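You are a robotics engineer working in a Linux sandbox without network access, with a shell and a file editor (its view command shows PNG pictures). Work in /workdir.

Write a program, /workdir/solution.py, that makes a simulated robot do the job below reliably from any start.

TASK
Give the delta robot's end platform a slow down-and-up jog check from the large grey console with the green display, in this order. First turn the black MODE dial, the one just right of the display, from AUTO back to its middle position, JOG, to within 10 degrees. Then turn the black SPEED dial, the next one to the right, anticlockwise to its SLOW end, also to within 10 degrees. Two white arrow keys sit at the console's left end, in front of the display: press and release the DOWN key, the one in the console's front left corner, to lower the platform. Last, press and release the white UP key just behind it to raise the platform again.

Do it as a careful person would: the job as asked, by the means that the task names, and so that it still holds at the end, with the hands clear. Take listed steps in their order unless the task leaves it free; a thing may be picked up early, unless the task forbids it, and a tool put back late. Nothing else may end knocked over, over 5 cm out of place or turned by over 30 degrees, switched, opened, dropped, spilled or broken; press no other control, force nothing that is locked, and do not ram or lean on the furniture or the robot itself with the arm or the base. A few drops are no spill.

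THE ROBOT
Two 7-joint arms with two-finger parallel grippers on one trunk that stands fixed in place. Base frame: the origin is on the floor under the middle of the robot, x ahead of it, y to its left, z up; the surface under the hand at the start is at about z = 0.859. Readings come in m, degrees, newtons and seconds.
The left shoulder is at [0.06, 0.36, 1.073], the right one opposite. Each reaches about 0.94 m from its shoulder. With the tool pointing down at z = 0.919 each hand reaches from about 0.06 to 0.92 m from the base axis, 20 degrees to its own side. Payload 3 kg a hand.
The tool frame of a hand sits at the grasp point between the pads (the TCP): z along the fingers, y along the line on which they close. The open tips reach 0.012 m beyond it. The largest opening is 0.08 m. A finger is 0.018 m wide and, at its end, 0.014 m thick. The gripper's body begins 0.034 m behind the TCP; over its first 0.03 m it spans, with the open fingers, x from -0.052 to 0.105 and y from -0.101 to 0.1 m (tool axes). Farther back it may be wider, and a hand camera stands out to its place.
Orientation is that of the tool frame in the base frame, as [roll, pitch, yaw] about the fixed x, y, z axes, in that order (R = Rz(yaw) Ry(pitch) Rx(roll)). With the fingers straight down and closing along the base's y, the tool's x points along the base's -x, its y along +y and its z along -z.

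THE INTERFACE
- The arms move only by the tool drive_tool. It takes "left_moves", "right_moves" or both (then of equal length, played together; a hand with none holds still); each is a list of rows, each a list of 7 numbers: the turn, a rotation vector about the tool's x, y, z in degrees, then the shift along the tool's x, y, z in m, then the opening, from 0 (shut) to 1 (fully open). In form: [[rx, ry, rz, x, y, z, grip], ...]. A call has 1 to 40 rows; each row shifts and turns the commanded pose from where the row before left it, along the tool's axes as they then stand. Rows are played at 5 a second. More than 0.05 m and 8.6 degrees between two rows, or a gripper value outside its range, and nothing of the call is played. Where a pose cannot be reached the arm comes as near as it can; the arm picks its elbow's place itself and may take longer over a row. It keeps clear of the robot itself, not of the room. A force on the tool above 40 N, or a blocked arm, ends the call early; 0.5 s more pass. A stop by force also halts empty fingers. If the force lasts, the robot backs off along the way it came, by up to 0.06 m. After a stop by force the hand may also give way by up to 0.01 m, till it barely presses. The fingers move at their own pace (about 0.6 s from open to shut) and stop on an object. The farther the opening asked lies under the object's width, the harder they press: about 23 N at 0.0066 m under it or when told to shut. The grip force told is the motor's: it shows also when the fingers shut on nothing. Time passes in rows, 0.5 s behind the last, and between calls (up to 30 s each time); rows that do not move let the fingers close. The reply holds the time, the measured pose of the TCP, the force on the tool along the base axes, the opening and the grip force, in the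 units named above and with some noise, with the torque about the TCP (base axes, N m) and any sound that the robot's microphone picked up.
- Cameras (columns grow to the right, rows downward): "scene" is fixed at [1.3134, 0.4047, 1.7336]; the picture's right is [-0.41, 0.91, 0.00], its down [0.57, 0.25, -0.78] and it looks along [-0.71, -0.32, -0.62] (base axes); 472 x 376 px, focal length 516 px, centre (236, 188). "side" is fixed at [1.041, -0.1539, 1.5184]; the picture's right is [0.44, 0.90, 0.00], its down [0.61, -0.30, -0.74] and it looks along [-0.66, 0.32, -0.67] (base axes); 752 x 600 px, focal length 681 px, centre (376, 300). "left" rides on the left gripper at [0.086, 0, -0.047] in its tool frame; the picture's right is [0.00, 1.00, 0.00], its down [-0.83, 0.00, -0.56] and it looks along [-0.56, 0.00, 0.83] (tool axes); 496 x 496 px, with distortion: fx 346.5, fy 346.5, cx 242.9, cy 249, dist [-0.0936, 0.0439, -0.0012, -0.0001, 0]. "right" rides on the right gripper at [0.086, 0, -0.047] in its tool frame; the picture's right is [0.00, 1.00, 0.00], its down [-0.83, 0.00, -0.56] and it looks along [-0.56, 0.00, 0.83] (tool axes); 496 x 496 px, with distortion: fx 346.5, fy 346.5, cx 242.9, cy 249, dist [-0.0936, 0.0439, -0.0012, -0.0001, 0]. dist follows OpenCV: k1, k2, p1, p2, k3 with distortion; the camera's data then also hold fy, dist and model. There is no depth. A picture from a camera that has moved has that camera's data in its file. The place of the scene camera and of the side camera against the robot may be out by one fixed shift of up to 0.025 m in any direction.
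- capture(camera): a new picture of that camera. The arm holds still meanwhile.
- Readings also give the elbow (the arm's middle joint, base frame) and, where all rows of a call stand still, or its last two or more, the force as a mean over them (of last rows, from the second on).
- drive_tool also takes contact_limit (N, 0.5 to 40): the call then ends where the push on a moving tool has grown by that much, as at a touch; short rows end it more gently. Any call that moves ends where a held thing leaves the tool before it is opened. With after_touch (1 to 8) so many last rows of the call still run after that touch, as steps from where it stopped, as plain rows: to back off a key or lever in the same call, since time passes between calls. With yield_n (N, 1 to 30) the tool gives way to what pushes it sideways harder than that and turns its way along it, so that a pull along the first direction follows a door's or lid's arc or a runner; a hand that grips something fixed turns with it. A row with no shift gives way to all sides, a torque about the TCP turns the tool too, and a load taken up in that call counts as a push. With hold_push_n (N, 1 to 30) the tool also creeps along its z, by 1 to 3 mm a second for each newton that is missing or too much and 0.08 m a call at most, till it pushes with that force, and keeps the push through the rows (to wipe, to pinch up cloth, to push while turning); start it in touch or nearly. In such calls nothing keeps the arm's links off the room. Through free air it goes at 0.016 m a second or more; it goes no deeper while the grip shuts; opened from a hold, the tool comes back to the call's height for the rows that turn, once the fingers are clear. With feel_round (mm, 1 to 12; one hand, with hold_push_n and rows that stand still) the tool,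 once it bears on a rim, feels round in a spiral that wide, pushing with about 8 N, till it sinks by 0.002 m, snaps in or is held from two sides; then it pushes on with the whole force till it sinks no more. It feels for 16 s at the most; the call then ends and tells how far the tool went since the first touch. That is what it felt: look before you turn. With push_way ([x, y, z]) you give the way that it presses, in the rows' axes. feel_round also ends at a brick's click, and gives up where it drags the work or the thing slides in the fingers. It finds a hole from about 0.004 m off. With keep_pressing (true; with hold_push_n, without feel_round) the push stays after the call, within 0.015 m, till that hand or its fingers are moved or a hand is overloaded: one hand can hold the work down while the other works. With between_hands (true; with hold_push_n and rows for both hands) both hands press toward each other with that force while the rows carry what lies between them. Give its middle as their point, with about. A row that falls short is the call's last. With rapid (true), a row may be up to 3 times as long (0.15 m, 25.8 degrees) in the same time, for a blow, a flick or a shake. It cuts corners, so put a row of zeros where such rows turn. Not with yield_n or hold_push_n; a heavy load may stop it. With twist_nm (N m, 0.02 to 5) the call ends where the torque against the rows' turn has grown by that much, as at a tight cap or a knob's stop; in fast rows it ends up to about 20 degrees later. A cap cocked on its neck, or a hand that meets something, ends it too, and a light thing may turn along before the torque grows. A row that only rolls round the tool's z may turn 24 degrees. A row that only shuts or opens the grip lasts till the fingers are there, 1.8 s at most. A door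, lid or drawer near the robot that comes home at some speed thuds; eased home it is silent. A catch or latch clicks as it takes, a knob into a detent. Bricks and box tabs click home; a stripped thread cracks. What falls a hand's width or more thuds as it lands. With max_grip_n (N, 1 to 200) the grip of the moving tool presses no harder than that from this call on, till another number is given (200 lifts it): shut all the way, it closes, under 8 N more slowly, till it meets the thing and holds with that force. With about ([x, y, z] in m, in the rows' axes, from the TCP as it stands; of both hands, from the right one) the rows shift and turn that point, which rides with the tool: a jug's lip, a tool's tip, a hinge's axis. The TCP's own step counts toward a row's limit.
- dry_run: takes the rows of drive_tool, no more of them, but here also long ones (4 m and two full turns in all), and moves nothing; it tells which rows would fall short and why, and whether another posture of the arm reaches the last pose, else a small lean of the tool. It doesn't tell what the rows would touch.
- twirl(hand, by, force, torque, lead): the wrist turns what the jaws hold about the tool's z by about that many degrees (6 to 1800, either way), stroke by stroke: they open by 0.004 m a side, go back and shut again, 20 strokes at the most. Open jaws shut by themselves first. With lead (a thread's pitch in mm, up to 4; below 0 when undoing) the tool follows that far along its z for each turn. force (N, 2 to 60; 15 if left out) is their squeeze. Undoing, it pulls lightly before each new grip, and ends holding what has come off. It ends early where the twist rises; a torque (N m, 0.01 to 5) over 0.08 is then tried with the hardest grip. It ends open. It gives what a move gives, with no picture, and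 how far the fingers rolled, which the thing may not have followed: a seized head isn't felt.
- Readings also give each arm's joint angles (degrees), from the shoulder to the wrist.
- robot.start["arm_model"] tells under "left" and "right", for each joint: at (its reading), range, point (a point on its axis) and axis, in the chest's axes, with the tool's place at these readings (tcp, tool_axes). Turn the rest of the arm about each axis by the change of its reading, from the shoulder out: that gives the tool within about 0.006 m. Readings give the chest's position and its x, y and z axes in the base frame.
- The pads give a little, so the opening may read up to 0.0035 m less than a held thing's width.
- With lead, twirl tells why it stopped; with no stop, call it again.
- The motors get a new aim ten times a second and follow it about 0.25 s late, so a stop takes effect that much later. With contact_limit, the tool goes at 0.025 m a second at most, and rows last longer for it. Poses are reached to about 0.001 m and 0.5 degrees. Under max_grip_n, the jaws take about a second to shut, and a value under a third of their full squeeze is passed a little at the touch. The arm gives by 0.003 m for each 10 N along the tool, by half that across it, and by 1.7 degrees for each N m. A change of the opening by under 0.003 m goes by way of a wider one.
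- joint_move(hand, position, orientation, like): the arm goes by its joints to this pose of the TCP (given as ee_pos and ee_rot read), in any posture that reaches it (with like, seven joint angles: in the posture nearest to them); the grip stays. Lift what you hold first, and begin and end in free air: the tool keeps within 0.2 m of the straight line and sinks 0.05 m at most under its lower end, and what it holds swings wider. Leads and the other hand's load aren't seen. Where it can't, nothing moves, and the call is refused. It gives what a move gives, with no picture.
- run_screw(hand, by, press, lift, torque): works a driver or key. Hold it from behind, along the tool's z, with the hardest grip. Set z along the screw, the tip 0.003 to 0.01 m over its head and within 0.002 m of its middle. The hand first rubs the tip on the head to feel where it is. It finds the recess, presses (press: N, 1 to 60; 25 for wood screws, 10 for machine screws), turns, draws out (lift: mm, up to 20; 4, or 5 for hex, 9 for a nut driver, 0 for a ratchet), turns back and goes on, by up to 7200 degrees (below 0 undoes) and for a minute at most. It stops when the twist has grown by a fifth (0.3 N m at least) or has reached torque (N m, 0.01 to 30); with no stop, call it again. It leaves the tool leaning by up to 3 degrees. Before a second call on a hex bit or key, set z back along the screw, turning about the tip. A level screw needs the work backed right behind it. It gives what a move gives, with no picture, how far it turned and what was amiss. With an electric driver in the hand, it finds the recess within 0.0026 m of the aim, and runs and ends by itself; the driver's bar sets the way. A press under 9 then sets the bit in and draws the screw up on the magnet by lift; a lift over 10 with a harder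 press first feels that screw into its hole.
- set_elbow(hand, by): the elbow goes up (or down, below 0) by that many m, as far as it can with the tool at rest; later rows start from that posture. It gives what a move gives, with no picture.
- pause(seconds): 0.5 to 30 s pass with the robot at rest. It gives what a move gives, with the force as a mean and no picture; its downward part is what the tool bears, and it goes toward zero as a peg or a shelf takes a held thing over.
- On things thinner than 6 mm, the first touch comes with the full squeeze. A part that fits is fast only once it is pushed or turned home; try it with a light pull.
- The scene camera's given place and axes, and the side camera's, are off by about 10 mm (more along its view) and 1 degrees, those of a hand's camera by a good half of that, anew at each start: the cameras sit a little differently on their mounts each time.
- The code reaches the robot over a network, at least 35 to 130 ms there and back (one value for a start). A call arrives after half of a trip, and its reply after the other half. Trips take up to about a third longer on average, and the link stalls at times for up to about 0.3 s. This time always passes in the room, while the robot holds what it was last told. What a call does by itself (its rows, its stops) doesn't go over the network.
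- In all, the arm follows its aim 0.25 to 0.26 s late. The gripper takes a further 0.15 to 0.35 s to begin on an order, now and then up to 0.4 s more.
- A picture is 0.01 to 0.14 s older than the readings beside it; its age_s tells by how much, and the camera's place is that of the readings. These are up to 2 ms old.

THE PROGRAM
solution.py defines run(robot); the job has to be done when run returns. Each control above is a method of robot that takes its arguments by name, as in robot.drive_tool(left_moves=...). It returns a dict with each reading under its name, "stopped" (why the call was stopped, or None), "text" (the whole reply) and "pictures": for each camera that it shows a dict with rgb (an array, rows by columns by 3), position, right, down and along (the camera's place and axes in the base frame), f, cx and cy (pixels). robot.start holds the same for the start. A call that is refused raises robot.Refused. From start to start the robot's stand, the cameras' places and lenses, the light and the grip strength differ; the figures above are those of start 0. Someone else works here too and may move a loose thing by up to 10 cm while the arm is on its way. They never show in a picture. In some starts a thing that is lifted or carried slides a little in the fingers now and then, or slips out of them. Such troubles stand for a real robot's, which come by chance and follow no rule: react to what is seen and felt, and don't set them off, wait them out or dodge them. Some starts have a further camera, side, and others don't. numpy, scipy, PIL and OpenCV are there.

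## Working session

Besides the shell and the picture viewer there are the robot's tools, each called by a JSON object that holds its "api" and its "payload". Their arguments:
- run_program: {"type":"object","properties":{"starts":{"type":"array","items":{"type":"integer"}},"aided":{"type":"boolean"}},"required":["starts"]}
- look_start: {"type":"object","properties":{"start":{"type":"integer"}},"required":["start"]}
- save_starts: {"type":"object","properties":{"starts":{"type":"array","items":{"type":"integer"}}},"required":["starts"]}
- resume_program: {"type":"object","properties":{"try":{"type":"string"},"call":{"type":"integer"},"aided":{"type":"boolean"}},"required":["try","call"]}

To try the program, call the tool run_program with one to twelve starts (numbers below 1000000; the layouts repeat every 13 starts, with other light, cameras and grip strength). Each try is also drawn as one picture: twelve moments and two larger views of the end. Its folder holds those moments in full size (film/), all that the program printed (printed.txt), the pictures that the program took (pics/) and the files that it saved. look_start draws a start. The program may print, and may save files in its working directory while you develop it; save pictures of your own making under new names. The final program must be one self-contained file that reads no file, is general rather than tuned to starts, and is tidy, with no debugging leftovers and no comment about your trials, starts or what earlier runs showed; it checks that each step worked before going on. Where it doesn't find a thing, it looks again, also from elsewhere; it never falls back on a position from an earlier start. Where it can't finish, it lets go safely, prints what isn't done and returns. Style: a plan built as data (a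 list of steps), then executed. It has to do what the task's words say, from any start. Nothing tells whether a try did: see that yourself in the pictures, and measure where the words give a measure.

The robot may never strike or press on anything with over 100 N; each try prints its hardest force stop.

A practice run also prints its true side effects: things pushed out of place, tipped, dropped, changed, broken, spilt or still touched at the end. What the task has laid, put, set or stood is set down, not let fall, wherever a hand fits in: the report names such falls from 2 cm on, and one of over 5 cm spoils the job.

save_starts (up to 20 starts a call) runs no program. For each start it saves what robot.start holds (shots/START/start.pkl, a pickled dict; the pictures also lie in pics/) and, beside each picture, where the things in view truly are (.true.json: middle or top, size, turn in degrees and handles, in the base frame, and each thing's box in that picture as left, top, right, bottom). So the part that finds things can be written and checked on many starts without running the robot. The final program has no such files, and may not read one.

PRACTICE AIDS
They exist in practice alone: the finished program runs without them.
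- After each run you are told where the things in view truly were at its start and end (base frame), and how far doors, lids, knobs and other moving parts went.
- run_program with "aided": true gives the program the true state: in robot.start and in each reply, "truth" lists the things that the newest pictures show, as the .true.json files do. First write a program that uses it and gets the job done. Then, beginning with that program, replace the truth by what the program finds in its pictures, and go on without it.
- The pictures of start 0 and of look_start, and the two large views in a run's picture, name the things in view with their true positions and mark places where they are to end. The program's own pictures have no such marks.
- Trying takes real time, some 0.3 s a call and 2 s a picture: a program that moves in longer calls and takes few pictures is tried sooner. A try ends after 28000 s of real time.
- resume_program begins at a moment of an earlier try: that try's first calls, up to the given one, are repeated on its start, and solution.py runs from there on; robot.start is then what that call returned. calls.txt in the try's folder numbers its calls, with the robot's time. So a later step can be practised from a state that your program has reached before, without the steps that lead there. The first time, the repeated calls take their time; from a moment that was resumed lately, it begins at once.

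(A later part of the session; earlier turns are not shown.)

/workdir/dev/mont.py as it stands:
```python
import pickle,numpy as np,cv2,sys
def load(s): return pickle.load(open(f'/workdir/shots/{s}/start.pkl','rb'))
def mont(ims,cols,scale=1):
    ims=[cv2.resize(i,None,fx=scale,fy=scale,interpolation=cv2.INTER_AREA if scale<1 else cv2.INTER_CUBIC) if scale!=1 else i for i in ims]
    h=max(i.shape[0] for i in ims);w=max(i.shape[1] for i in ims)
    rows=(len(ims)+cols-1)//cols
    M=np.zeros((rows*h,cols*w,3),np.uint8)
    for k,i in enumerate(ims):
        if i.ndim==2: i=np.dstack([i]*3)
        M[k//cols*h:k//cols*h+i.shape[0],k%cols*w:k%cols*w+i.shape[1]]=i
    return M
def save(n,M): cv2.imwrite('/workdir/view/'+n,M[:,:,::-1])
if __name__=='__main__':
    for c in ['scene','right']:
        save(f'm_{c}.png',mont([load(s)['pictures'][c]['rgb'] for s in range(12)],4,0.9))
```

View /workdir/view/m_right.png

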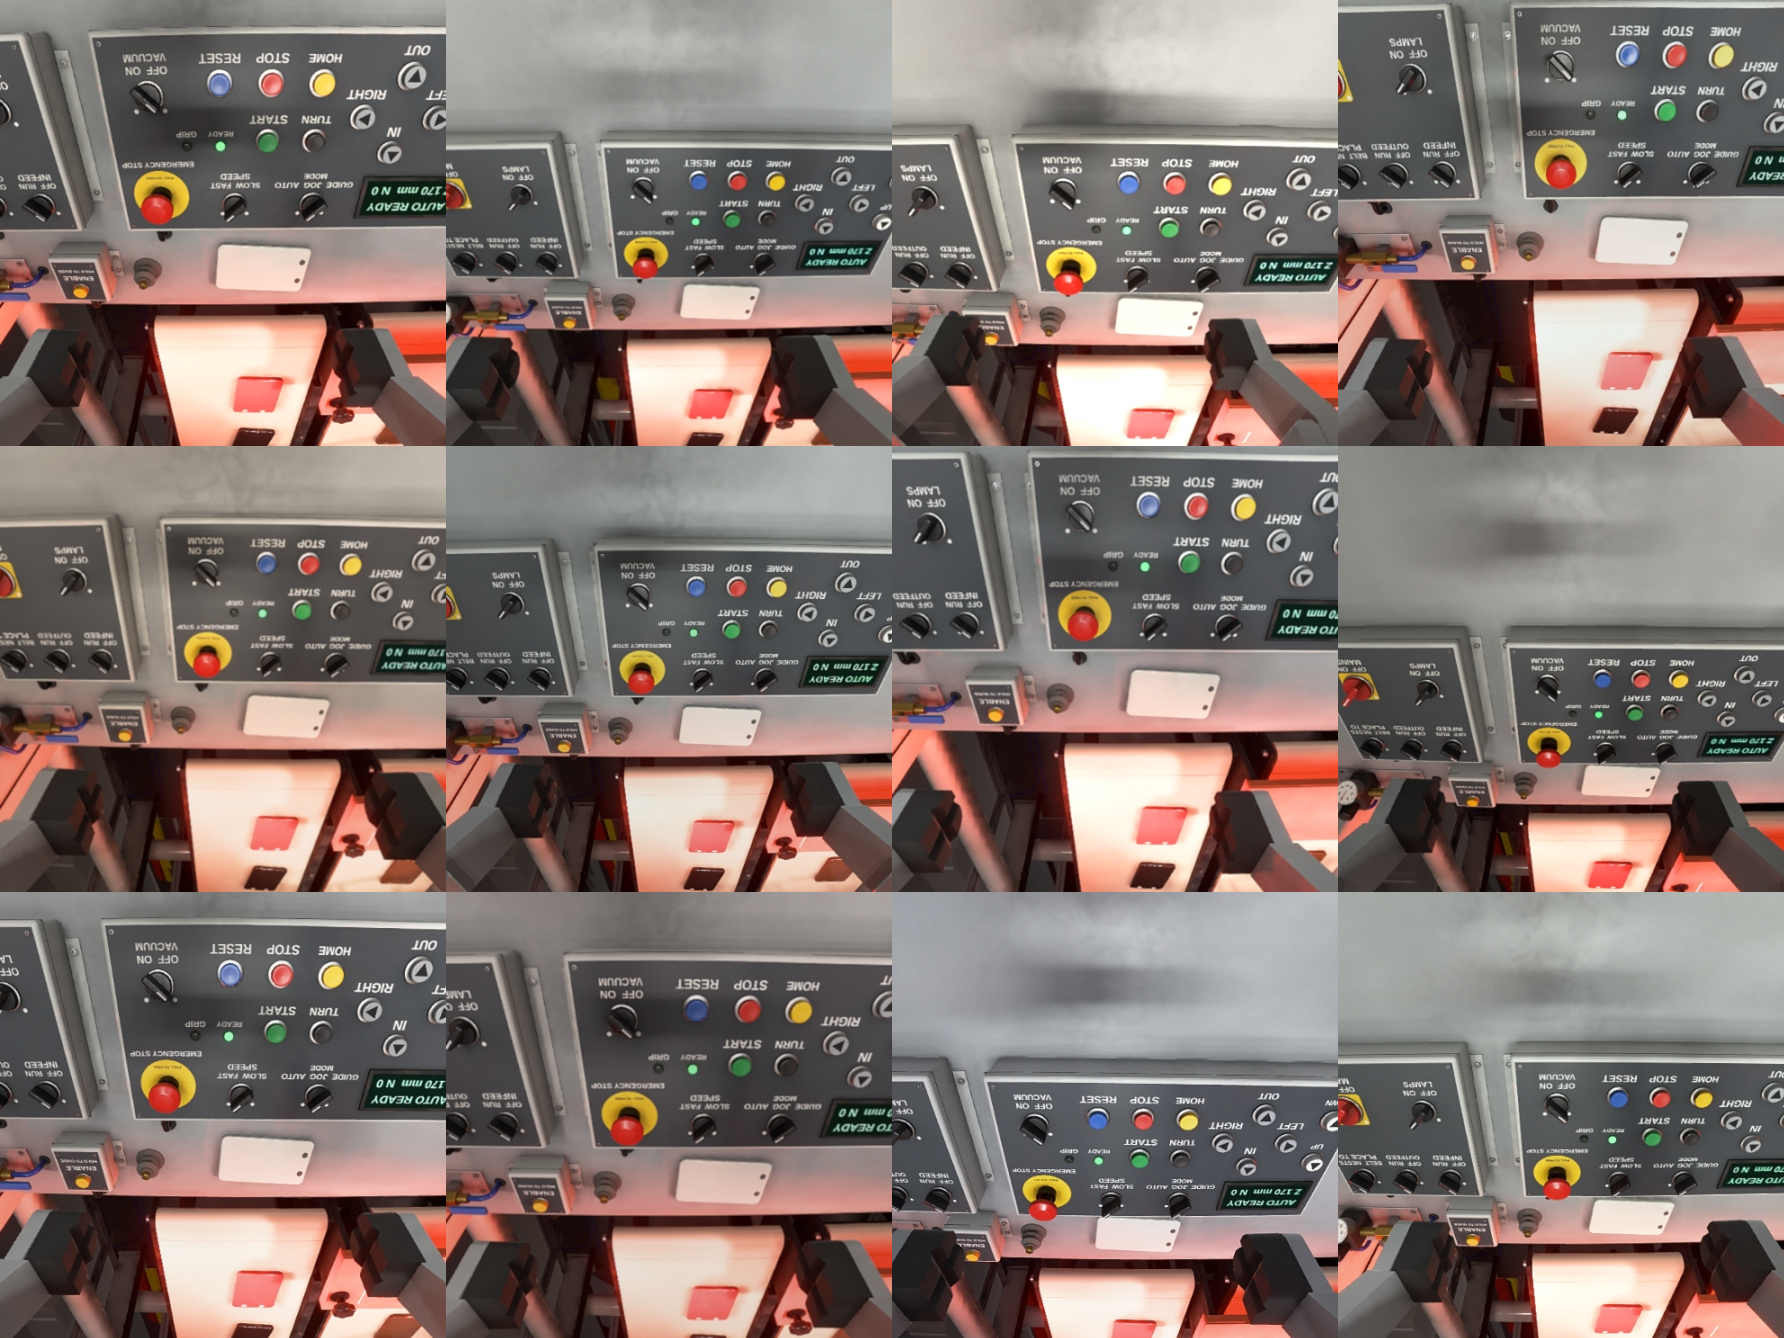

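View /workdir/view/m_scene.png

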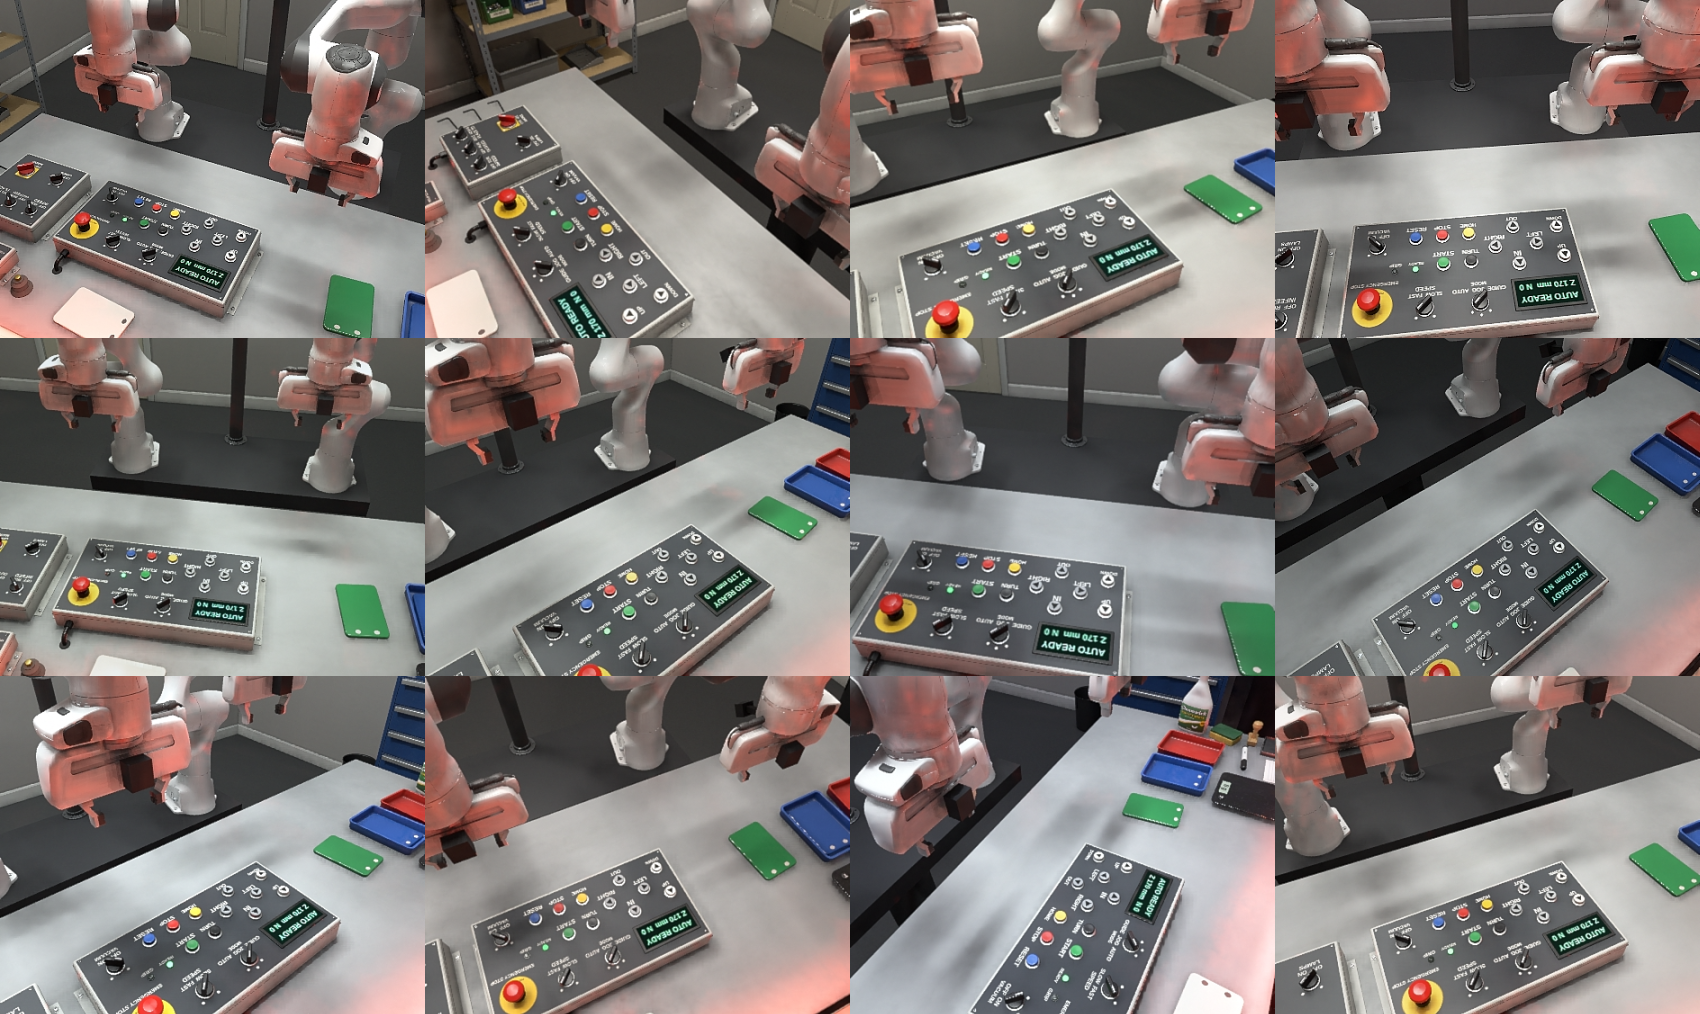

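```bash
cd /workdir; cat > dev/a.py <<'E'
from mont import *
import json,glob
from scipy.spatial.transform import Rotation as Ro
np.set_printoptions(suppress=True,precision=4,linewidth=200)
for s in range(20):
    d=load(s)
    for h in ['right','left']:
        p=d['pictures'][h]
        R=Ro.from_euler('xyz',d[h+'_ee_rot'],degrees=True).as_matrix()
        print(s,h,R.T@(p['position']-d[h+'_ee_pos']),R.T@p['along'],R.T@p['right'],p['f'],p.get('fy'),p['cx'],p['cy'],p.get('dist'),p.get('model'),p['rgb'].shape)
d=load(0)
save('z0.png',cv2.resize(d['pictures']['side']['rgb'][320:600,60:540],None,fx=3,fy=3,interpolation=cv2.INTER_CUBIC)[::-1,::-1])
T={}
for s in range(13):
  for f in glob.glob(f'/workdir/shots/{s}/pics/*.true.json'):
    for t in json.load(open(f))['things']:
        T.setdefault(t['name'],{})[s]=t
for n in T:
    s=min(T[n]); print(n,s,{k:v for k,v in T[n][s].items() if k not in('box','name')})
E
cd dev; python3 a.py
```

```text
0 right [ 0.0861 -0.0001 -0.0472] [-0.5631  0.0019  0.8264] [ 0.0008  1.     -0.0017] 346.5 346.5 242.9 249.0 [-0.0936  0.0439 -0.0012 -0.0001  0.    ] radial (496, 496, 3)
0 left [ 0.0858  0.0004 -0.0474] [-0.5628  0.0021  0.8266] [ 0.0005  1.     -0.0021] 346.5 346.5 242.9 249.0 [-0.0936  0.0439 -0.0012 -0.0001  0.    ] radial (496, 496, 3)
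1 right [ 0.0862  0.0001 -0.0473] [-0.5621 -0.0001  0.8271] [-0.0002  1.     -0.    ] 346.5 346.5 242.9 249.0 [-0.0936  0.0439 -0.0012 -0.0001  0.    ] radial (496, 496, 3)
1 left [ 0.0863  0.     -0.0476] [-0.5621  0.0004  0.8271] [-0.      1.     -0.0005] 346.5 346.5 242.9 249.0 [-0.0936  0.0439 -0.0012 -0.0001  0.    ] radial (496, 496, 3)
2 right [ 0.0861  0.0001 -0.0472] [-0.5622  0.0018  0.827 ] [ 0.0003  1.     -0.002 ] 346.5 346.5 242.9 249.0 [-0.0936  0.0439 -0.0012 -0.0001  0.    ] radial (496, 496, 3)
2 left [ 0.086   0.0001 -0.0476] [-0.562   0.002   0.8271] [ 0.0004  1.     -0.0021] 346.5 346.5 242.9 249.0 [-0.0936  0.0439 -0.0012 -0.0001  0.    ] radial (496, 496, 3)
3 right [ 0.086   0.0003 -0.0473] [-0.5619 -0.0005  0.8273] [-0.0003  1.      0.0003] 346.5 346.5 242.9 249.0 [-0.0936  0.0439 -0.0012 -0.0001  0.    ] radial (496, 496, 3)
3 left [ 0.0859  0.0003 -0.0475] [-0.5619 -0.0004  0.8272] [-0.0003  1.      0.0003] 346.5 346.5 242.9 249.0 [-0.0936  0.0439 -0.0012 -0.0001  0.    ] radial (496, 496, 3)
4 right [ 0.086  -0.0003 -0.0475] [-0.5626  0.002   0.8267] [ 0.0008  1.     -0.002 ] 346.5 346.5 242.9 249.0 [-0.0936  0.0439 -0.0012 -0.0001  0.    ] radial (496, 496, 3)
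4 left [ 0.0858  0.0001 -0.0478] [-0.5626  0.0018  0.8267] [ 0.0004  1.     -0.0019] 346.5 346.5 242.9 249.0 [-0.0936  0.0439 -0.0012 -0.0001  0.    ] radial (496, 496, 3)
5 right [ 0.0852  0.0005 -0.0475] [-0.5622 -0.0001  0.827 ] [-0.0008  1.     -0.0005] 346.5 346.5 242.9 249.0 [-0.0936  0.0439 -0.0012 -0.0001  0.    ] radial (496, 496, 3)
5 left [ 0.0854  0.0004 -0.0476] [-0.5623 -0.      0.8269] [-0.0006  1.     -0.0004] 346.5 346.5 242.9 249.0 [-0.0936  0.0439 -0.0012 -0.0001  0.    ] radial (496, 496, 3)
6 right [ 0.086  -0.0004 -0.0477] [-0.5619 -0.0005  0.8273] [-0.0014  1.     -0.0004] 346.5 346.5 242.9 249.0 [-0.0936  0.0439 -0.0012 -0.0001  0.    ] radial (496, 496, 3)
6 left [ 0.0858 -0.0002 -0.0477] [-0.5618 -0.0005  0.8272] [-0.0016  1.     -0.0005] 346.5 346.5 242.9 249.0 [-0.0936  0.0439 -0.0012 -0.0001  0.    ] radial (496, 496, 3)
7 right [ 0.0857  0.0005 -0.0474] [-0.563   0.0012  0.8265] [ 0.0011  1.     -0.0007] 346.5 346.5 242.9 249.0 [-0.0936  0.0439 -0.0012 -0.0001  0.    ] radial (496, 496, 3)
7 left [ 0.0858  0.0004 -0.0477] [-0.5628  0.0014  0.8267] [ 0.001   1.     -0.0009] 346.5 346.5 242.9 249.0 [-0.0936  0.0439 -0.0012 -0.0001  0.    ] radial (496, 496, 3)
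8 right [ 0.0861  0.0003 -0.0473] [-0.5623 -0.0019  0.827 ] [-0.0008  1.      0.0018] 346.5 346.5 242.9 249.0 [-0.0936  0.0439 -0.0012 -0.0001  0.    ] radial (496, 496, 3)
8 left [ 0.0861  0.0004 -0.0476] [-0.5621 -0.0021  0.827 ] [-0.0012  1.      0.0018] 346.5 346.5 242.9 249.0 [-0.0936  0.0439 -0.0012 -0.0001  0.    ] radial (496, 496, 3)
9 right [ 0.0859 -0.0002 -0.0475] [-0.5625  0.0011  0.8268] [ 0.0002  1.     -0.0011] 346.5 346.5 242.9 249.0 [-0.0936  0.0439 -0.0012 -0.0001  0.    ] radial (496, 496, 3)
9 left [ 0.0859 -0.0002 -0.0475] [-0.5625  0.0009  0.8268] [-0.0001  1.     -0.0011] 346.5 346.5 242.9 249.0 [-0.0936  0.0439 -0.0012 -0.0001  0.    ] radial (496, 496, 3)
10 right [ 0.0856 -0.0004 -0.0473] [-0.5615  0.0004  0.8274] [0.0009 1.     0.0002] 346.5 346.5 242.9 249.0 [-0.0936  0.0439 -0.0012 -0.0001  0.    ] radial (496, 496, 3)
10 left [ 0.0856 -0.0003 -0.0476] [-0.5616  0.0002  0.8274] [0.0008 1.     0.0004] 346.5 346.5 242.9 249.0 [-0.0936  0.0439 -0.0012 -0.0001  0.    ] radial (496, 496, 3)
11 right [ 0.0859  0.0003 -0.0473] [-0.5629  0.0006  0.8265] [ 0.0009  1.     -0.0001] 346.5 346.5 242.9 249.0 [-0.0936  0.0439 -0.0012 -0.0001  0.    ] radial (496, 496, 3)
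11 left [ 0.086   0.0002 -0.0476] [-0.5628  0.0006  0.8266] [ 0.001   1.     -0.0001] 346.5 346.5 242.9 249.0 [-0.0936  0.0439 -0.0012 -0.0001  0.    ] radial (496, 496, 3)
12 right [ 0.0854  0.0001 -0.0475] [-0.5624 -0.0001  0.8268] [-0.0005  1.     -0.0002] 346.5 346.5 242.9 249.0 [-0.0936  0.0439 -0.0012 -0.0001  0.    ] radial (496, 496, 3)
12 left [ 0.0854  0.     -0.0476] [-0.5625 -0.0004  0.8268] [-0.0006  1.      0.    ] 346.5 346.5 242.9 249.0 [-0.0936  0.0439 -0.0012 -0.0001  0.    ] radial (496, 496, 3)
13 right [ 0.086   0.0002 -0.0472] [-0.5627 -0.0007  0.8266] [0.0005 1.     0.0011] 346.5 346.5 242.9 249.0 [-0.0936  0.0439 -0.0012 -0.0001  0.    ] radial (496, 496, 3)
13 left [ 0.0863 -0.     -0.0478] [-0.5626 -0.0007  0.8268] [0.0002 1.     0.0011] 346.5 346.5 242.9 249.0 [-0.0936  0.0439 -0.0012 -0.0001  0.    ] radial (496, 496, 3)
14 right [ 0.0853  0.     -0.0473] [-0.5621 -0.0017  0.8271] [-0.0022  1.      0.0006] 346.5 346.5 242.9 249.0 [-0.0936  0.0439 -0.0012 -0.0001  0.    ] radial (496, 496, 3)
14 left [ 0.0854  0.0001 -0.0477] [-0.5627 -0.0015  0.8266] [-0.0008  1.      0.0013] 346.5 346.5 242.9 249.0 [-0.0936  0.0439 -0.0012 -0.0001  0.    ] radial (496, 496, 3)
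15 right [ 0.0862  0.0005 -0.0476] [-0.5622 -0.0008  0.8271] [0.0003 1.     0.0011] 346.5 346.5 242.9 249.0 [-0.0936  0.0439 -0.0012 -0.0001  0.    ] radial (496, 496, 3)
15 left [ 0.0859  0.0004 -0.0476] [-0.5621 -0.0007  0.827 ] [0.0006 1.     0.0011] 346.5 346.5 242.9 249.0 [-0.0936  0.0439 -0.0012 -0.0001  0.    ] radial (496, 496, 3)
16 right [ 0.0861  0.0002 -0.0474] [-0.5637 -0.0002  0.8259] [-0.0012  1.     -0.0006] 346.5 346.5 242.9 249.0 [-0.0936  0.0439 -0.0012 -0.0001  0.    ] radial (496, 496, 3)
16 left [ 0.0858  0.0005 -0.0479] [-0.5638 -0.0006  0.8259] [-0.0015  1.     -0.0003] 346.5 346.5 242.9 249.0 [-0.0936  0.0439 -0.0012 -0.0001  0.    ] radial (496, 496, 3)
17 right [ 0.0862  0.0002 -0.0472] [-0.5626  0.0004  0.8268] [-0.0001  1.     -0.0005] 346.5 346.5 242.9 249.0 [-0.0936  0.0439 -0.0012 -0.0001  0.    ] radial (496, 496, 3)
17 left [ 0.0858  0.0004 -0.0475] [-0.5623  0.0001  0.827 ] [ 0.0001  1.     -0.0001] 346.5 346.5 242.9 249.0 [-0.0936  0.0439 -0.0012 -0.0001  0.    ] radial (496, 496, 3)
18 right [ 0.0862 -0.0001 -0.0475] [-0.5628 -0.0017  0.8266] [-0.0013  1.      0.0012] 346.5 346.5 242.9 249.0 [-0.0936  0.0439 -0.0012 -0.0001  0.    ] radial (496, 496, 3)
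18 left [ 0.0857  0.0001 -0.0477] [-0.563  -0.0018  0.8265] [-0.0015  1.      0.0011] 346.5 346.5 242.9 249.0 [-0.0936  0.0439 -0.0012 -0.0001  0.    ] radial (496, 496, 3)
19 right [ 0.0859 -0.     -0.0473] [-0.5614 -0.0025  0.8275] [-0.0016  1.      0.0019] 346.5 346.5 242.9 249.0 [-0.0936  0.0439 -0.0012 -0.0001  0.    ] radial (496, 496, 3)
19 left [ 0.0859  0.0002 -0.0475] [-0.5611 -0.0018  0.8277] [-0.001   1.      0.0015] 346.5 346.5 242.9 249.0 [-0.0936  0.0439 -0.0012 -0.0001  0.    ] radial (496, 496, 3)
mode dial 0 {'centre': [0.688, -0.02, 0.873], 'handles': [[0.688, -0.02, 0.879]], 'moves': 'turns', 'axis': [0.0, 0.0, -1.0], 'pivot': [0.688, -0.02, 0.86], 'now': 90.0, 'shut_open': [0.0, 90.0]}
speed dial 0 {'centre': [0.688, -0.122, 0.873], 'handles': [[0.688, -0.122, 0.879]], 'moves': 'turns', 'axis': [0.0, 0.0, -1.0], 'pivot': [0.688, -0.122, 0.86], 'now': 90.0, 'shut_open': [0.0, 90.0]}
down key 0 {'centre': [0.538, 0.158, 0.867], 'handles': [[0.538, 0.158, 0.872]], 'moves': 'slides', 'axis': [0.0, 0.0, -1.0], 'now': -0.0, 'shut_open': [0.0, 0.004]}
up key 0 {'centre': [0.608, 0.158, 0.867], 'handles': [[0.608, 0.158, 0.872]], 'moves': 'slides', 'axis': [0.0, 0.0, -1.0], 'now': -0.0, 'shut_open': [0.0, 0.004]}
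reset key 0 {'centre': [0.538, -0.14, 0.867], 'handles': [[0.538, -0.14, 0.872]], 'moves': 'slides', 'axis': [0.0, 0.0, -1.0], 'now': -0.0, 'shut_open': [0.0, 0.004]}
vacuum switch 0 {'centre': [0.55, -0.218, 0.873], 'handles': [[0.55, -0.218, 0.879]], 'moves': 'turns', 'axis': [0.0, 0.0, -1.0], 'pivot': [0.55, -0.218, 0.86], 'now': 0.0, 'shut_open': [0.0, 90.0]}
cycle stop key 0 {'centre': [0.538, -0.085, 0.867], 'handles': [[0.538, -0.085, 0.872]], 'moves': 'slides', 'axis': [0.0, 0.0, -1.0], 'now': -0.0, 'shut_open': [0.0, 0.004]}
start key 0 {'centre': [0.602, -0.085, 0.867], 'handles': [[0.602, -0.085, 0.872]], 'moves': 'slides', 'axis': [0.0, 0.0, -1.0], 'now': -0.0, 'shut_open': [0.0, 0.004]}
emergency stop button 0 {'centre': [0.676, -0.218, 0.889], 'handles': [[0.676, -0.218, 0.895]], 'moves': 'slides', 'axis': [0.0, 0.0, -1.0], 'now': 0.0, 'shut_open': [0.0, 0.008]}
home key 0 {'centre': [0.538, -0.03, 0.867], 'handles': [[0.538, -0.03, 0.872]], 'moves': 'slides', 'axis': [0.0, 0.0, -1.0], 'now': -0.0, 'shut_open': [0.0, 0.004]}
turn key 0 {'centre': [0.602, -0.03, 0.867], 'handles': [[0.602, -0.03, 0.872]], 'moves': 'slides', 'axis': [0.0, 0.0, -1.0], 'now': -0.0, 'shut_open': [0.0, 0.004]}
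jog-right key 0 {'centre': [0.574, 0.022, 0.867], 'handles': [[0.574, 0.022, 0.872]], 'moves': 'slides', 'axis': [0.0, 0.0, -1.0], 'now': -0.0, 'shut_open': [0.0, 0.004]}
jog-left key 0 {'centre': [0.574, 0.108, 0.867], 'handles': [[0.574, 0.108, 0.872]], 'moves': 'slides', 'axis': [0.0, 0.0, -1.0], 'now': -0.0, 'shut_open': [0.0, 0.004]}
sample tile 0 {'centre': [0.58, 0.45, 0.805], 'size': [0.105, 0.16, 0.011], 'yaw': -84.0, 'tilt': 0, 'foot_top_z': [0.8, 0.811]}
out key 0 {'centre': [0.53, 0.065, 0.867], 'handles': [[0.53, 0.065, 0.872]], 'moves': 'slides', 'axis': [0.0, 0.0, -1.0], 'now': -0.0, 'shut_open': [0.0, 0.004]}
in key 0 {'centre': [0.616, 0.065, 0.867], 'handles': [[0.616, 0.065, 0.872]], 'moves': 'slides', 'axis': [0.0, 0.0, -1.0], 'now': -0.0, 'shut_open': [0.0, 0.004]}
vision lamp switch 1 {'centre': [0.66, -0.447, 0.873], 'handles': [[0.66, -0.447, 0.879]], 'moves': 'turns', 'axis': [0.0, 0.0, -1.0], 'pivot': [0.66, -0.447, 0.86], 'now': 90.0, 'shut_open': [0.0, 90.0]}
infeed belt switch 3 {'centre': [0.685, -0.383, 0.873], 'handles': [[0.685, -0.383, 0.879]], 'moves': 'turns', 'axis': [0.0, 0.0, -1.0], 'pivot': [0.685, -0.383, 0.86], 'now': 0.0, 'shut_open': [0.0, 90.0]}
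```

View /workdir/view/z0.png

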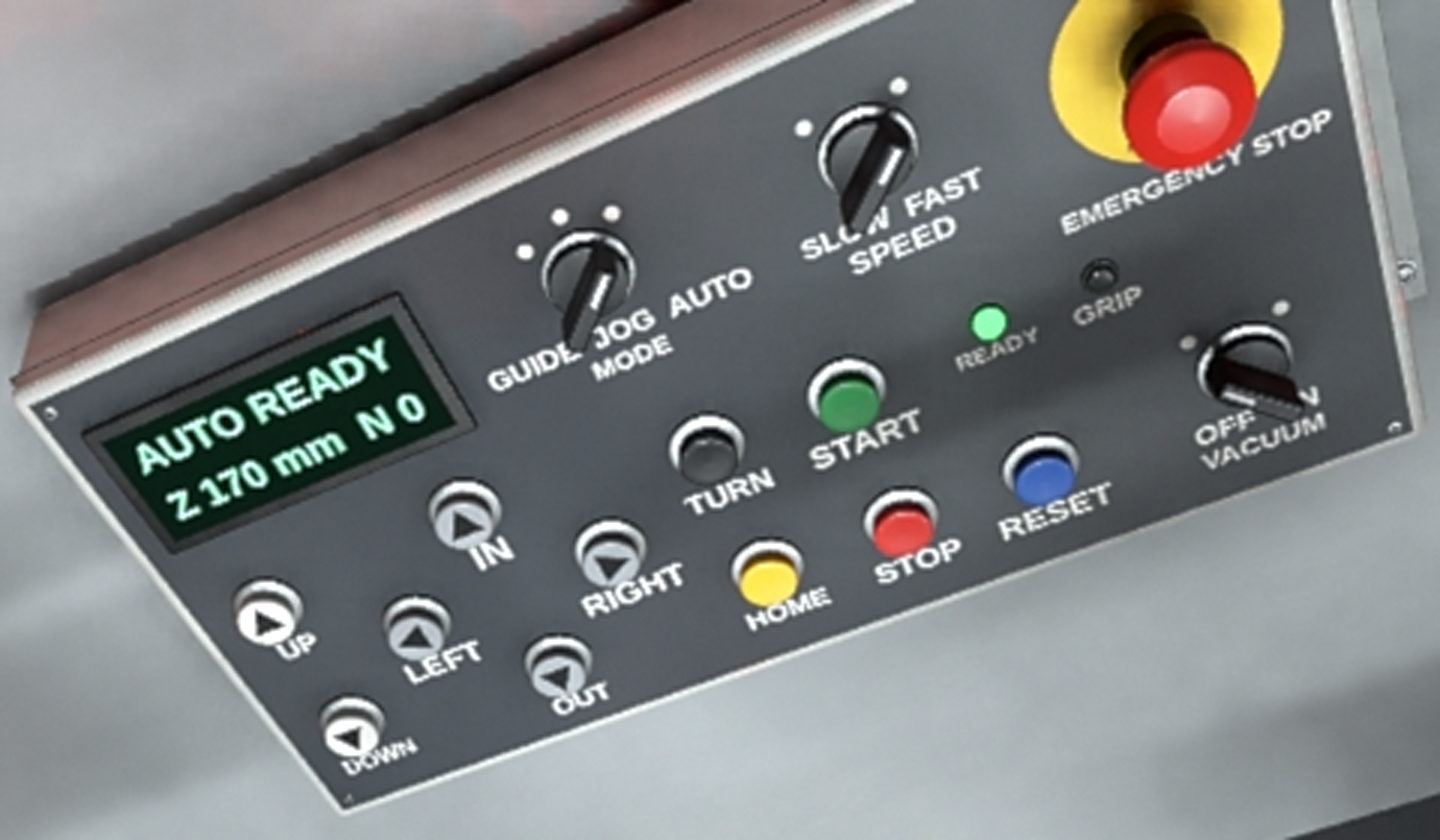

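```bash
cd /workdir; cat > dev/explore1.py <<'E'
import pickle, numpy as np
from scipy.spatial.transform import Rotation as Ro
DOWN=np.diag([-1.,1,-1])
class Rig:
    def __init__(s,robot): s.r=robot; s.last=robot.start; s.log=[]
    def pose(s,h): return np.array(s.last[h+'_ee_pos']),Ro.from_euler('xyz',s.last[h+'_ee_rot'],degrees=True).as_matrix()
    def rows(s,h,p,R,g,step=0.04,turn=8):
        p0,R0=s.pose(h); rv=Ro.from_matrix(R0.T@R).as_rotvec(degrees=True)
        n=int(max(1,np.ceil(np.linalg.norm(p-p0)/step),np.ceil(np.linalg.norm(rv)/turn)))
        out=[];Rk=R0
        for k in range(n):
            out.append([*map(float,rv/n),*map(float,Rk.T@(p-p0)/n),g]); Rk=Rk@Ro.from_rotvec(rv/n,degrees=True).as_matrix()
        return out
    def go(s,h,p,R,g=1.,step=0.04,turn=8,**k):
        p=np.array(p,float)
        s.last=s.r.drive_tool(**{h+'_moves':s.rows(h,p,R,g,step,turn)},**k)
        q,Q=s.pose(h)
        print(h,'t',s.last['time_s'],'go',p.round(4),'err mm',((q-p)*1e3).round(1),Ro.from_matrix(Q@R.T).as_rotvec(degrees=True).round(2),s.last['stopped'],s.last[h+'_joint angles'],list(s.last.get('pictures',{})))
    def snap(s,c):
        d=s.r.capture(camera=c); s.log.append(d); 
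        if len(s.log)==1: print(d['text'],list(d))
        return d
def ori(yaw,pitch=0,roll=0): return Ro.from_euler('z',yaw,degrees=True).as_matrix()@Ro.from_euler('yx',[pitch,roll],degrees=True).as_matrix()@DOWN
def run(robot):
    g=Rig(robot)
    T={t['name']:t for t in robot.start['truth']}
    print(list(T))
    m=np.array(T['mode dial']['pivot']); sp=m+[0,-0.102,0]
    H='right'
    for d,o in [([-0.08,-0.02,0.22],(0,0)),([-0.05,-0.05,0.14],(0,0)),([-0.05,-0.05,0.14],(45,0)),([-0.05,-0.05,0.14],(-45,0)),([-0.06,-0.05,0.16],(0,25)),([-0.06,-0.05,0.16],(0,-20)),([-0.03,0,0.10],(0,0)),([0,0,0.08],(0,0)),([0,0,0.08],(-45,0)),([0,-0.102,0.08],(-45,0)),([0,-0.102,0.08],(45,0))]:
        g.go(H,m+d,ori(*o)); g.snap(H)
    print(g.last['text'])
    g.go(H,[0.5,-0.25,1.1],ori(0))
    H='left'
    k=m+[-0.15,0.178,0.012]
    for d,o in [([0.03,-0.03,0.16],(0,0)),([0.03,-0.03,0.16],(-45,0)),([0.03,-0.03,0.16],(45,0)),([0.0,0,0.08],(0,0)),([0.07,0,0.08],(0,0))]:
        g.go(H,k+d,ori(*o)); g.snap(H)
    pickle.dump(dict(start=robot.start,log=g.log,m=m),open('log.pkl','wb'))
E
cp dev/explore1.py solution.py
```

```text
(no output)
```

{"api": "run_program", "payload": {"starts": [0,1], "aided": true}}

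```text
start 0: the program ran to its end; ended at 34 s after 33 calls; force stops 0; side effects: none; picture: runs/002_start0/film.png
truly, at the start (base frame, m): mode dial middle [0.688, -0.02, 0.873], turned to 90.0 degrees (shut 0.0, open 90.0); speed dial middle [0.688, -0.122, 0.873], turned to 90.0 degrees (shut 0.0, open 90.0); down key middle [0.538, 0.158, 0.867], slid to -0.0 (shut 0.0, open 0.004); up key middle [0.608, 0.158, 0.867], slid to -0.0 (shut 0.0, open 0.004); reset key middle [0.538, -0.14, 0.867], slid to -0.0 (shut 0.0, open 0.004); vacuum switch middle [0.55, -0.218, 0.873], turned to 0.0 degrees (shut 0.0, open 90.0); cycle stop key middle [0.538, -0.085, 0.867], slid to -0.0 (shut 0.0, open 0.004); start key middle [0.602, -0.085, 0.867], slid to -0.0 (shut 0.0, open 0.004); emergency stop button middle [0.676, -0.218, 0.889], slid to 0.0 (shut 0.0, open 0.008); home key middle [0.538, -0.03, 0.867], slid to -0.0 (shut 0.0, open 0.004); turn key middle [0.602, -0.03, 0.867], slid to -0.0 (shut 0.0, open 0.004); jog-right key middle [0.574, 0.022, 0.867], slid to -0.0 (shut 0.0, open 0.004); jog-left key middle [0.574, 0.108, 0.867], slid to -0.0 (shut 0.0, open 0.004); sample tile middle [0.58, 0.45, 0.805], turned -84.0 degrees; out key middle [0.53, 0.065, 0.867], slid to -0.0 (shut 0.0, open 0.004); in key middle [0.616, 0.065, 0.867], slid to -0.0 (shut 0.0, open 0.004)
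truly, at the end (base frame, m): mode dial middle [0.688, -0.02, 0.873], turned to 90.0 degrees (shut 0.0, open 90.0); speed dial middle [0.688, -0.122, 0.873], turned to 90.0 degrees (shut 0.0, open 90.0); down key middle [0.538, 0.158, 0.867], slid to -0.0 (shut 0.0, open 0.004); up key middle [0.608, 0.158, 0.867], slid to -0.0 (shut 0.0, open 0.004); jog-left key middle [0.574, 0.108, 0.867], slid to -0.0 (shut 0.0, open 0.004); in key middle [0.616, 0.065, 0.867], slid to -0.0 (shut 0.0, open 0.004); out key middle [0.53, 0.065, 0.867], slid to -0.0 (shut 0.0, open 0.004); jog-right key middle [0.574, 0.022, 0.867], slid to -0.0 (shut 0.0, open 0.004); turn key middle [0.602, -0.03, 0.867], slid to -0.0 (shut 0.0, open 0.004); home key middle [0.538, -0.03, 0.867], slid to -0.0 (shut 0.0, open 0.004); vacuum switch middle [0.55, -0.218, 0.873], turned to 0.0 degrees (shut 0.0, open 90.0); start key middle [0.602, -0.085, 0.867], slid to -0.0 (shut 0.0, open 0.004); reset key middle [0.538, -0.14, 0.867], slid to -0.0 (shut 0.0, open 0.004); cycle stop key middle [0.538, -0.085, 0.867], slid to -0.0 (shut 0.0, open 0.004); emergency stop button middle [0.676, -0.218, 0.889], slid to 0.0 (shut 0.0, open 0.008); vision lamp switch middle [0.56, -0.397, 0.873], turned to 90.0 degrees (shut 0.0, open 90.0)
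truly, parts that move: mode dial turns from 0 (shut) to 90 (open) degrees: 90 at the start, 90 to 90 on the way, 90 at the end; speed dial turns from 0 (shut) to 90 (open) degrees: 90 at the start, 90 to 90 on the way, 90 at the end; down key slides from 0 (shut) to 4 (open) mm: -0 at the start, -0 to -0 on the way, -0 at the end; up key slides from 0 (shut) to 4 (open) mm: -0 at the start, -0 to -0 on the way, -0 at the end; reset key slides from 0 (shut) to 4 (open) mm: -0 at the start, -0 to -0 on the way, -0 at the end; vacuum switch turns from 0 (shut) to 90 (open) degrees: 0 at the start, 0 to 0 on the way, 0 at the end; cycle stop key slides from 0 (shut) to 4 (open) mm: -0 at the start, -0 to -0 on the way, -0 at the end; start key slides from 0 (shut) to 4 (open) mm: -0 at the start, -0 to -0 on the way, -0 at the end
07 -0.4 ] None [25.6, 20.8, 1.2, 101.1, -0.5, 58.0, 72.4] []
right t 10.2 go [ 0.628 -0.07   1.02 ] err mm [ 1.3 -0.8  0.3] [-0.09  0.2   0.24] None [16.9, 34.9, 9.6, 74.1, 5.1, 94.3, 25.0] []
right t 12.2 go [ 0.628 -0.07   1.02 ] err mm [-1.   1.2  0.1] [ 0.28  0.1  -0.1 ] None [23.6, 11.0, 4.9, 117.7, -17.8, 34.8, 41.5] []
right t 13.5 go [ 0.658 -0.02   0.96 ] err mm [-0.5 -0.3 -0.2] [-0.1 -0.1 -0. ] None [22.2, 30.8, 8.9, 92.1, -5.5, 57.6, 32.8] []
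right t 14.6 go [ 0.688 -0.02   0.94 ] err mm [-3.  -2.2 -0.1] [-0.1  0.1  0.1] None [21.9, 36.4, 8.3, 85.6, -5.8, 58.5, 31.5] []
right t 16.6 go [ 0.688 -0.02   0.94 ] err mm [ 3.4  2.4 -0.7] [ 0.07  0.07 -0.2 ] None [28.1, 37.6, 0.5, 83.3, -0.3, 59.1, 73.8] []
right t 17.9 go [ 0.688 -0.122  0.94 ] err mm [-2.4  0.1  2.2] [0.28 0.   0.1 ] None [21.6, 28.5, -1.0, 98.0, 0.9, 53.4, 65.2] []
right t 21.1 go [ 0.688 -0.122  0.94 ] err mm [ 2.4 -0.4 -1.9] [-0.35 -0.07  0.4 ] None [9.2, 30.3, 13.3, 96.7, -8.7, 54.0, -19.5] []
time_s: 21.1
left_ee_pos: [0.611, 0.3296, 1.1394]
left_ee_rot: [180.0, 0.0, 180.0]
left_ft_force: [1.2, 0.2, 0.2]
left_moment: [0.03, 0.03, -0.03]
left_opening: 0.08
left_gripper_force: 0.1
left_joint angles: [3.2, -1.6, -0.1, 110.3, 0.0, 71.3, 3.1]
left_elbow: [0.1346, 0.3563, 1.3932]
right_ee_pos: [0.6904, -0.1224, 0.9381]
right_ee_rot: [-179.7, -0.2, -134.6]
right_ft_force: [-1.0, 0.4, 0.0]
right_moment: [0.0, -0.01, 0.01]
right_opening: 0.0801
right_gripper_force: 0.1
right_joint angles: [9.2, 30.3, 13.3, 96.7, -8.7, 54.0, -19.5]
right_elbow: [0.281, -0.3071, 1.3049]
right joints allow a turn about the tool's z of: [150.0, -210.0]
chest position: [-0.0001, -0.0001, 1.0729]
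chest axes: [[1.0, 0.0, 0.0], [0.0, 1.0, 0.0], [0.0, 0.0, 1.0]]
right t 24.2 go [ 0.5  -0.25  1.1 ] err mm [ 0.8  3.4 -1.1] [ 0.2  0.1 -0.5] None [4.4, -17.3, 9.2, 132.9, 3.3, 64.2, 12.3] []
left t 26.0 go [0.568 0.128 1.032] err mm [0.9 0.4 1. ] [ 0.2 -0.  -0. ] None [13.9, 4.2, 10.8, 119.2, -1.1, 56.7, 25.3] []
left t 28.0 go [0.568 0.128 1.032] err mm [-1.  -0.9 -0.3] [ 0.    0.14 -0.2 ] None [12.5, 4.1, 12.4, 119.5, -1.0, 56.5, -19.8] []
left t 31.2 go [0.568 0.128 1.032] err mm [ 0.6  0.2 -2. ] [-0.35 -0.36  0.5 ] None [15.2, 4.1, 9.4, 119.9, -0.6, 55.6, 70.5] []
left t 33.1 go [0.538 0.158 0.952] err mm [-1.   1.   1.8] [ 0.1  0.4 -0.5] None [12.8, 4.4, 10.1, 132.0, -1.1, 44.1, 23.1] []
left t 34.3 go [0.608 0.158 0.952] err mm [-2.8 -1.7  0.3] [ 0.  -0.1  0.2] None [12.0, 14.1, 8.8, 118.9, -3.0, 47.1, 22.7] []

start 1: the program ran to its end; ended at 34 s after 33 calls; force stops 0; side effects: none; picture: runs/002_start1/film.png
truly, at the start (base frame, m): mode dial middle [0.788, -0.07, 0.873], turned to 90.0 degrees (shut 0.0, open 90.0); speed dial middle [0.788, -0.172, 0.873], turned to 90.0 degrees (shut 0.0, open 90.0); down key middle [0.638, 0.108, 0.867], slid to -0.0 (shut 0.0, open 0.004); up key middle [0.708, 0.108, 0.867], slid to -0.0 (shut 0.0, open 0.004); vacuum switch middle [0.65, -0.268, 0.873], turned to 0.0 degrees (shut 0.0, open 90.0); reset key middle [0.638, -0.19, 0.867], slid to -0.0 (shut 0.0, open 0.004); jog-left key middle [0.674, 0.058, 0.867], slid to -0.0 (shut 0.0, open 0.004); cycle stop key middle [0.638, -0.135, 0.867], slid to -0.0 (shut 0.0, open 0.004); out key middle [0.63, 0.015, 0.867], slid to -0.0 (shut 0.0, open 0.004); sample tile middle [0.68, 0.4, 0.805], turned -84.0 degrees; home key middle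 [0.638, -0.08, 0.867], slid to -0.0 (shut 0.0, open 0.004); start key middle [0.702, -0.135, 0.867], slid to -0.0 (shut 0.0, open 0.004); emergency stop button middle [0.776, -0.268, 0.889], slid to 0.0 (shut 0.0, open 0.008); vision lamp switch middle [0.66, -0.447, 0.873], turned to 90.0 degrees (shut 0.0, open 90.0); in key middle [0.716, 0.015, 0.867], slid to -0.0 (shut 0.0, open 0.004); turn key middle [0.702, -0.08, 0.867], slid to -0.0 (shut 0.0, open 0.004)
truly, at the end (base frame, m): mode dial middle [0.788, -0.07, 0.873], turned to 90.0 degrees (shut 0.0, open 90.0); speed dial middle [0.788, -0.172, 0.873], turned to 90.0 degrees (shut 0.0, open 90.0); down key middle [0.638, 0.108, 0.867], slid to -0.0 (shut 0.0, open 0.004); up key middle [0.708, 0.108, 0.867], slid to -0.0 (shut 0.0, open 0.004); jog-left key middle [0.674, 0.058, 0.867], slid to -0.0 (shut 0.0, open 0.004); in key middle [0.716, 0.015, 0.867], slid to -0.0 (shut 0.0, open 0.004); out key middle [0.63, 0.015, 0.867], slid to -0.0 (shut 0.0, open 0.004); jog-right key middle [0.674, -0.028, 0.867], slid to -0.0 (shut 0.0, open 0.004); turn key middle [0.702, -0.08, 0.867], slid to -0.0 (shut 0.0, open 0.004); home key middle [0.638, -0.08, 0.867], slid to -0.0 (shut 0.0, open 0.004); start key middle [0.702, -0.135, 0.867], slid to -0.0 (shut 0.0, open 0.004); cycle stop key middle [0.638, -0.135, 0.867], slid to -0.0 (shut 0.0, open 0.004); vacuum switch middle [0.65, -0.268, 0.873], turned to 0.0 degrees (shut 0.0, open 90.0); reset key middle [0.638, -0.19, 0.867], slid to -0.0 (shut 0.0, open 0.004); sample tile middle [0.68, 0.4, 0.805], turned -84.0 degrees; vision lamp switch middle [0.66, -0.447, 0.873], turned to 90.0 degrees (shut 0.0, open 90.0)
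truly, parts that move: mode dial turns from 0 (shut) to 90 (open) degrees: 90 at the start, 90 to 90 on the way, 90 at the end; speed dial turns from 0 (shut) to 90 (open) degrees: 90 at the start, 90 to 90 on the way, 90 at the end; down key slides from 0 (shut) to 4 (open) mm: -0 at the start, -0 to -0 on the way, -0 at the end; up key slides from 0 (shut) to 4 (open) mm: -0 at the start, -0 to -0 on the way, -0 at the end; vacuum switch turns from 0 (shut) to 90 (open) degrees: 0 at the start, 0 to 0 on the way, 0 at the end; reset key slides from 0 (shut) to 4 (open) mm: -0 at the start, -0 to -0 on the way, -0 at the end; jog-left key slides from 0 (shut) to 4 (open) mm: -0 at the start, -0 to -0 on the way, -0 at the end; cycle stop key slides from 0 (shut) to 4 (open) mm: -0 at the start, -0 to -0 on the way, -0 at the end
0.  ] None [18.3, 34.1, 1.5, 80.0, -0.9, 65.9, 64.9] []
right t 11.7 go [ 0.728 -0.12   1.02 ] err mm [ 1.6  0.1 -3.4] [-1.48 -3.22 -6.34] None [14.4, 60.7, 9.3, 29.5, 0.4, 110.1, 27.1] []
right t 13.7 go [ 0.728 -0.12   1.02 ] err mm [-0.1 -0.7  1.2] [0.19 0.1  0.17] None [15.2, 22.2, 6.0, 101.6, -14.4, 38.2, 30.1] []
right t 14.9 go [ 0.758 -0.07   0.96 ] err mm [-0.7  1.   0. ] [-0.3 -0.3  0.2] None [16.8, 45.2, 9.1, 67.8, -7.3, 67.3, 25.9] []
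right t 16.1 go [ 0.788 -0.07   0.94 ] err mm [ 0.8 -1.4 -2. ] [ 0.3  0.2 -0.3] None [17.0, 55.1, 8.5, 53.5, -7.0, 72.0, 24.5] []
right t 17.9 go [ 0.788 -0.07   0.94 ] err mm [0.2 0.5 1.7] [-0.14  0.   -0.1 ] None [21.0, 54.6, 1.5, 53.5, -1.4, 72.0, 67.4] []
right t 19.1 go [ 0.788 -0.172  0.94 ] err mm [-0.5 -0.8  1.8] [ 0.   -0.14  0.2 ] None [14.1, 44.6, 0.5, 70.9, -0.4, 64.4, 59.4] []
right t 22.2 go [ 0.788 -0.172  0.94 ] err mm [ 1.5  0.8 -2.7] [ 0.14 -0.   -0.1 ] None [4.5, 46.6, 14.9, 69.7, -11.8, 65.2, -25.0] []
time_s: 22.2
left_ee_pos: [0.5216, 0.2718, 1.1326]
left_ee_rot: [-180.0, 0.0, -180.0]
left_ft_force: [0.6, 0.2, 0.5]
left_moment: [-0.01, 0.0, -0.04]
left_opening: 0.0803
left_gripper_force: 0.1
left_joint angles: [4.9, -15.8, 5.4, 126.6, 1.6, 69.1, 9.5]
left_elbow: [0.0527, 0.3529, 1.3993]
right_ee_pos: [0.7895, -0.1712, 0.9373]
right_ee_rot: [179.9, 0.1, -135.1]
right_ft_force: [-0.3, 0.2, -1.0]
right_moment: [0.03, -0.01, 0.02]
right_opening: 0.0803
right_gripper_force: 0.0
right_joint angles: [4.5, 46.6, 14.9, 69.7, -11.8, 65.2, -25.0]
right_elbow: [0.3457, -0.3147, 1.2326]
right joints allow a turn about the tool's z of: [160.0, -200.0]
chest position: [-0.0001, 0.0, 1.0729]
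chest axes: [[1.0, 0.0, 0.0001], [0.0, 1.0, 0.0], [-0.0001, 0.0, 1.0]]
right t 24.6 go [ 0.5  -0.25  1.1 ] err mm [1.9 2.5 0.1] [-0.1 -0.3 -0. ] None [-2.4, -18.0, 15.5, 133.0, 5.1, 64.2, 10.1] []
left t 26.6 go [0.668 0.078 1.032] err mm [-1.  -0.3 -2.9] [ 0.1  0.1 -0. ] None [14.3, 23.8, 12.6, 92.6, -5.7, 64.3, 28.3] []
left t 28.4 go [0.668 0.078 1.032] err mm [0.  0.  3.2] [ 0.07 -0.07 -0.2 ] None [9.3, 24.1, 18.6, 92.1, -8.4, 65.1, -15.3] []
left t 31.4 go [0.668 0.078 1.032] err mm [ 0.6 -0.2 -0.5] [-0.07 -0.07  0.6 ] None [19.9, 23.4, 5.9, 92.5, -2.6, 64.2, 72.0] []
left t 33.2 go [0.638 0.108 0.952] err mm [1.2 0.4 1. ] [-0.1 -0.1 -0.6] None [12.9, 21.9, 11.5, 107.4, -5.4, 51.2, 26.4] []
left t 34.3 go [0.708 0.108 0.952] err mm [-0.2 -0.3  1.3] [ 0.2  0.3 -0. ] None [13.1, 33.0, 10.0, 89.5, -6.4, 58.5, 25.0] []
```

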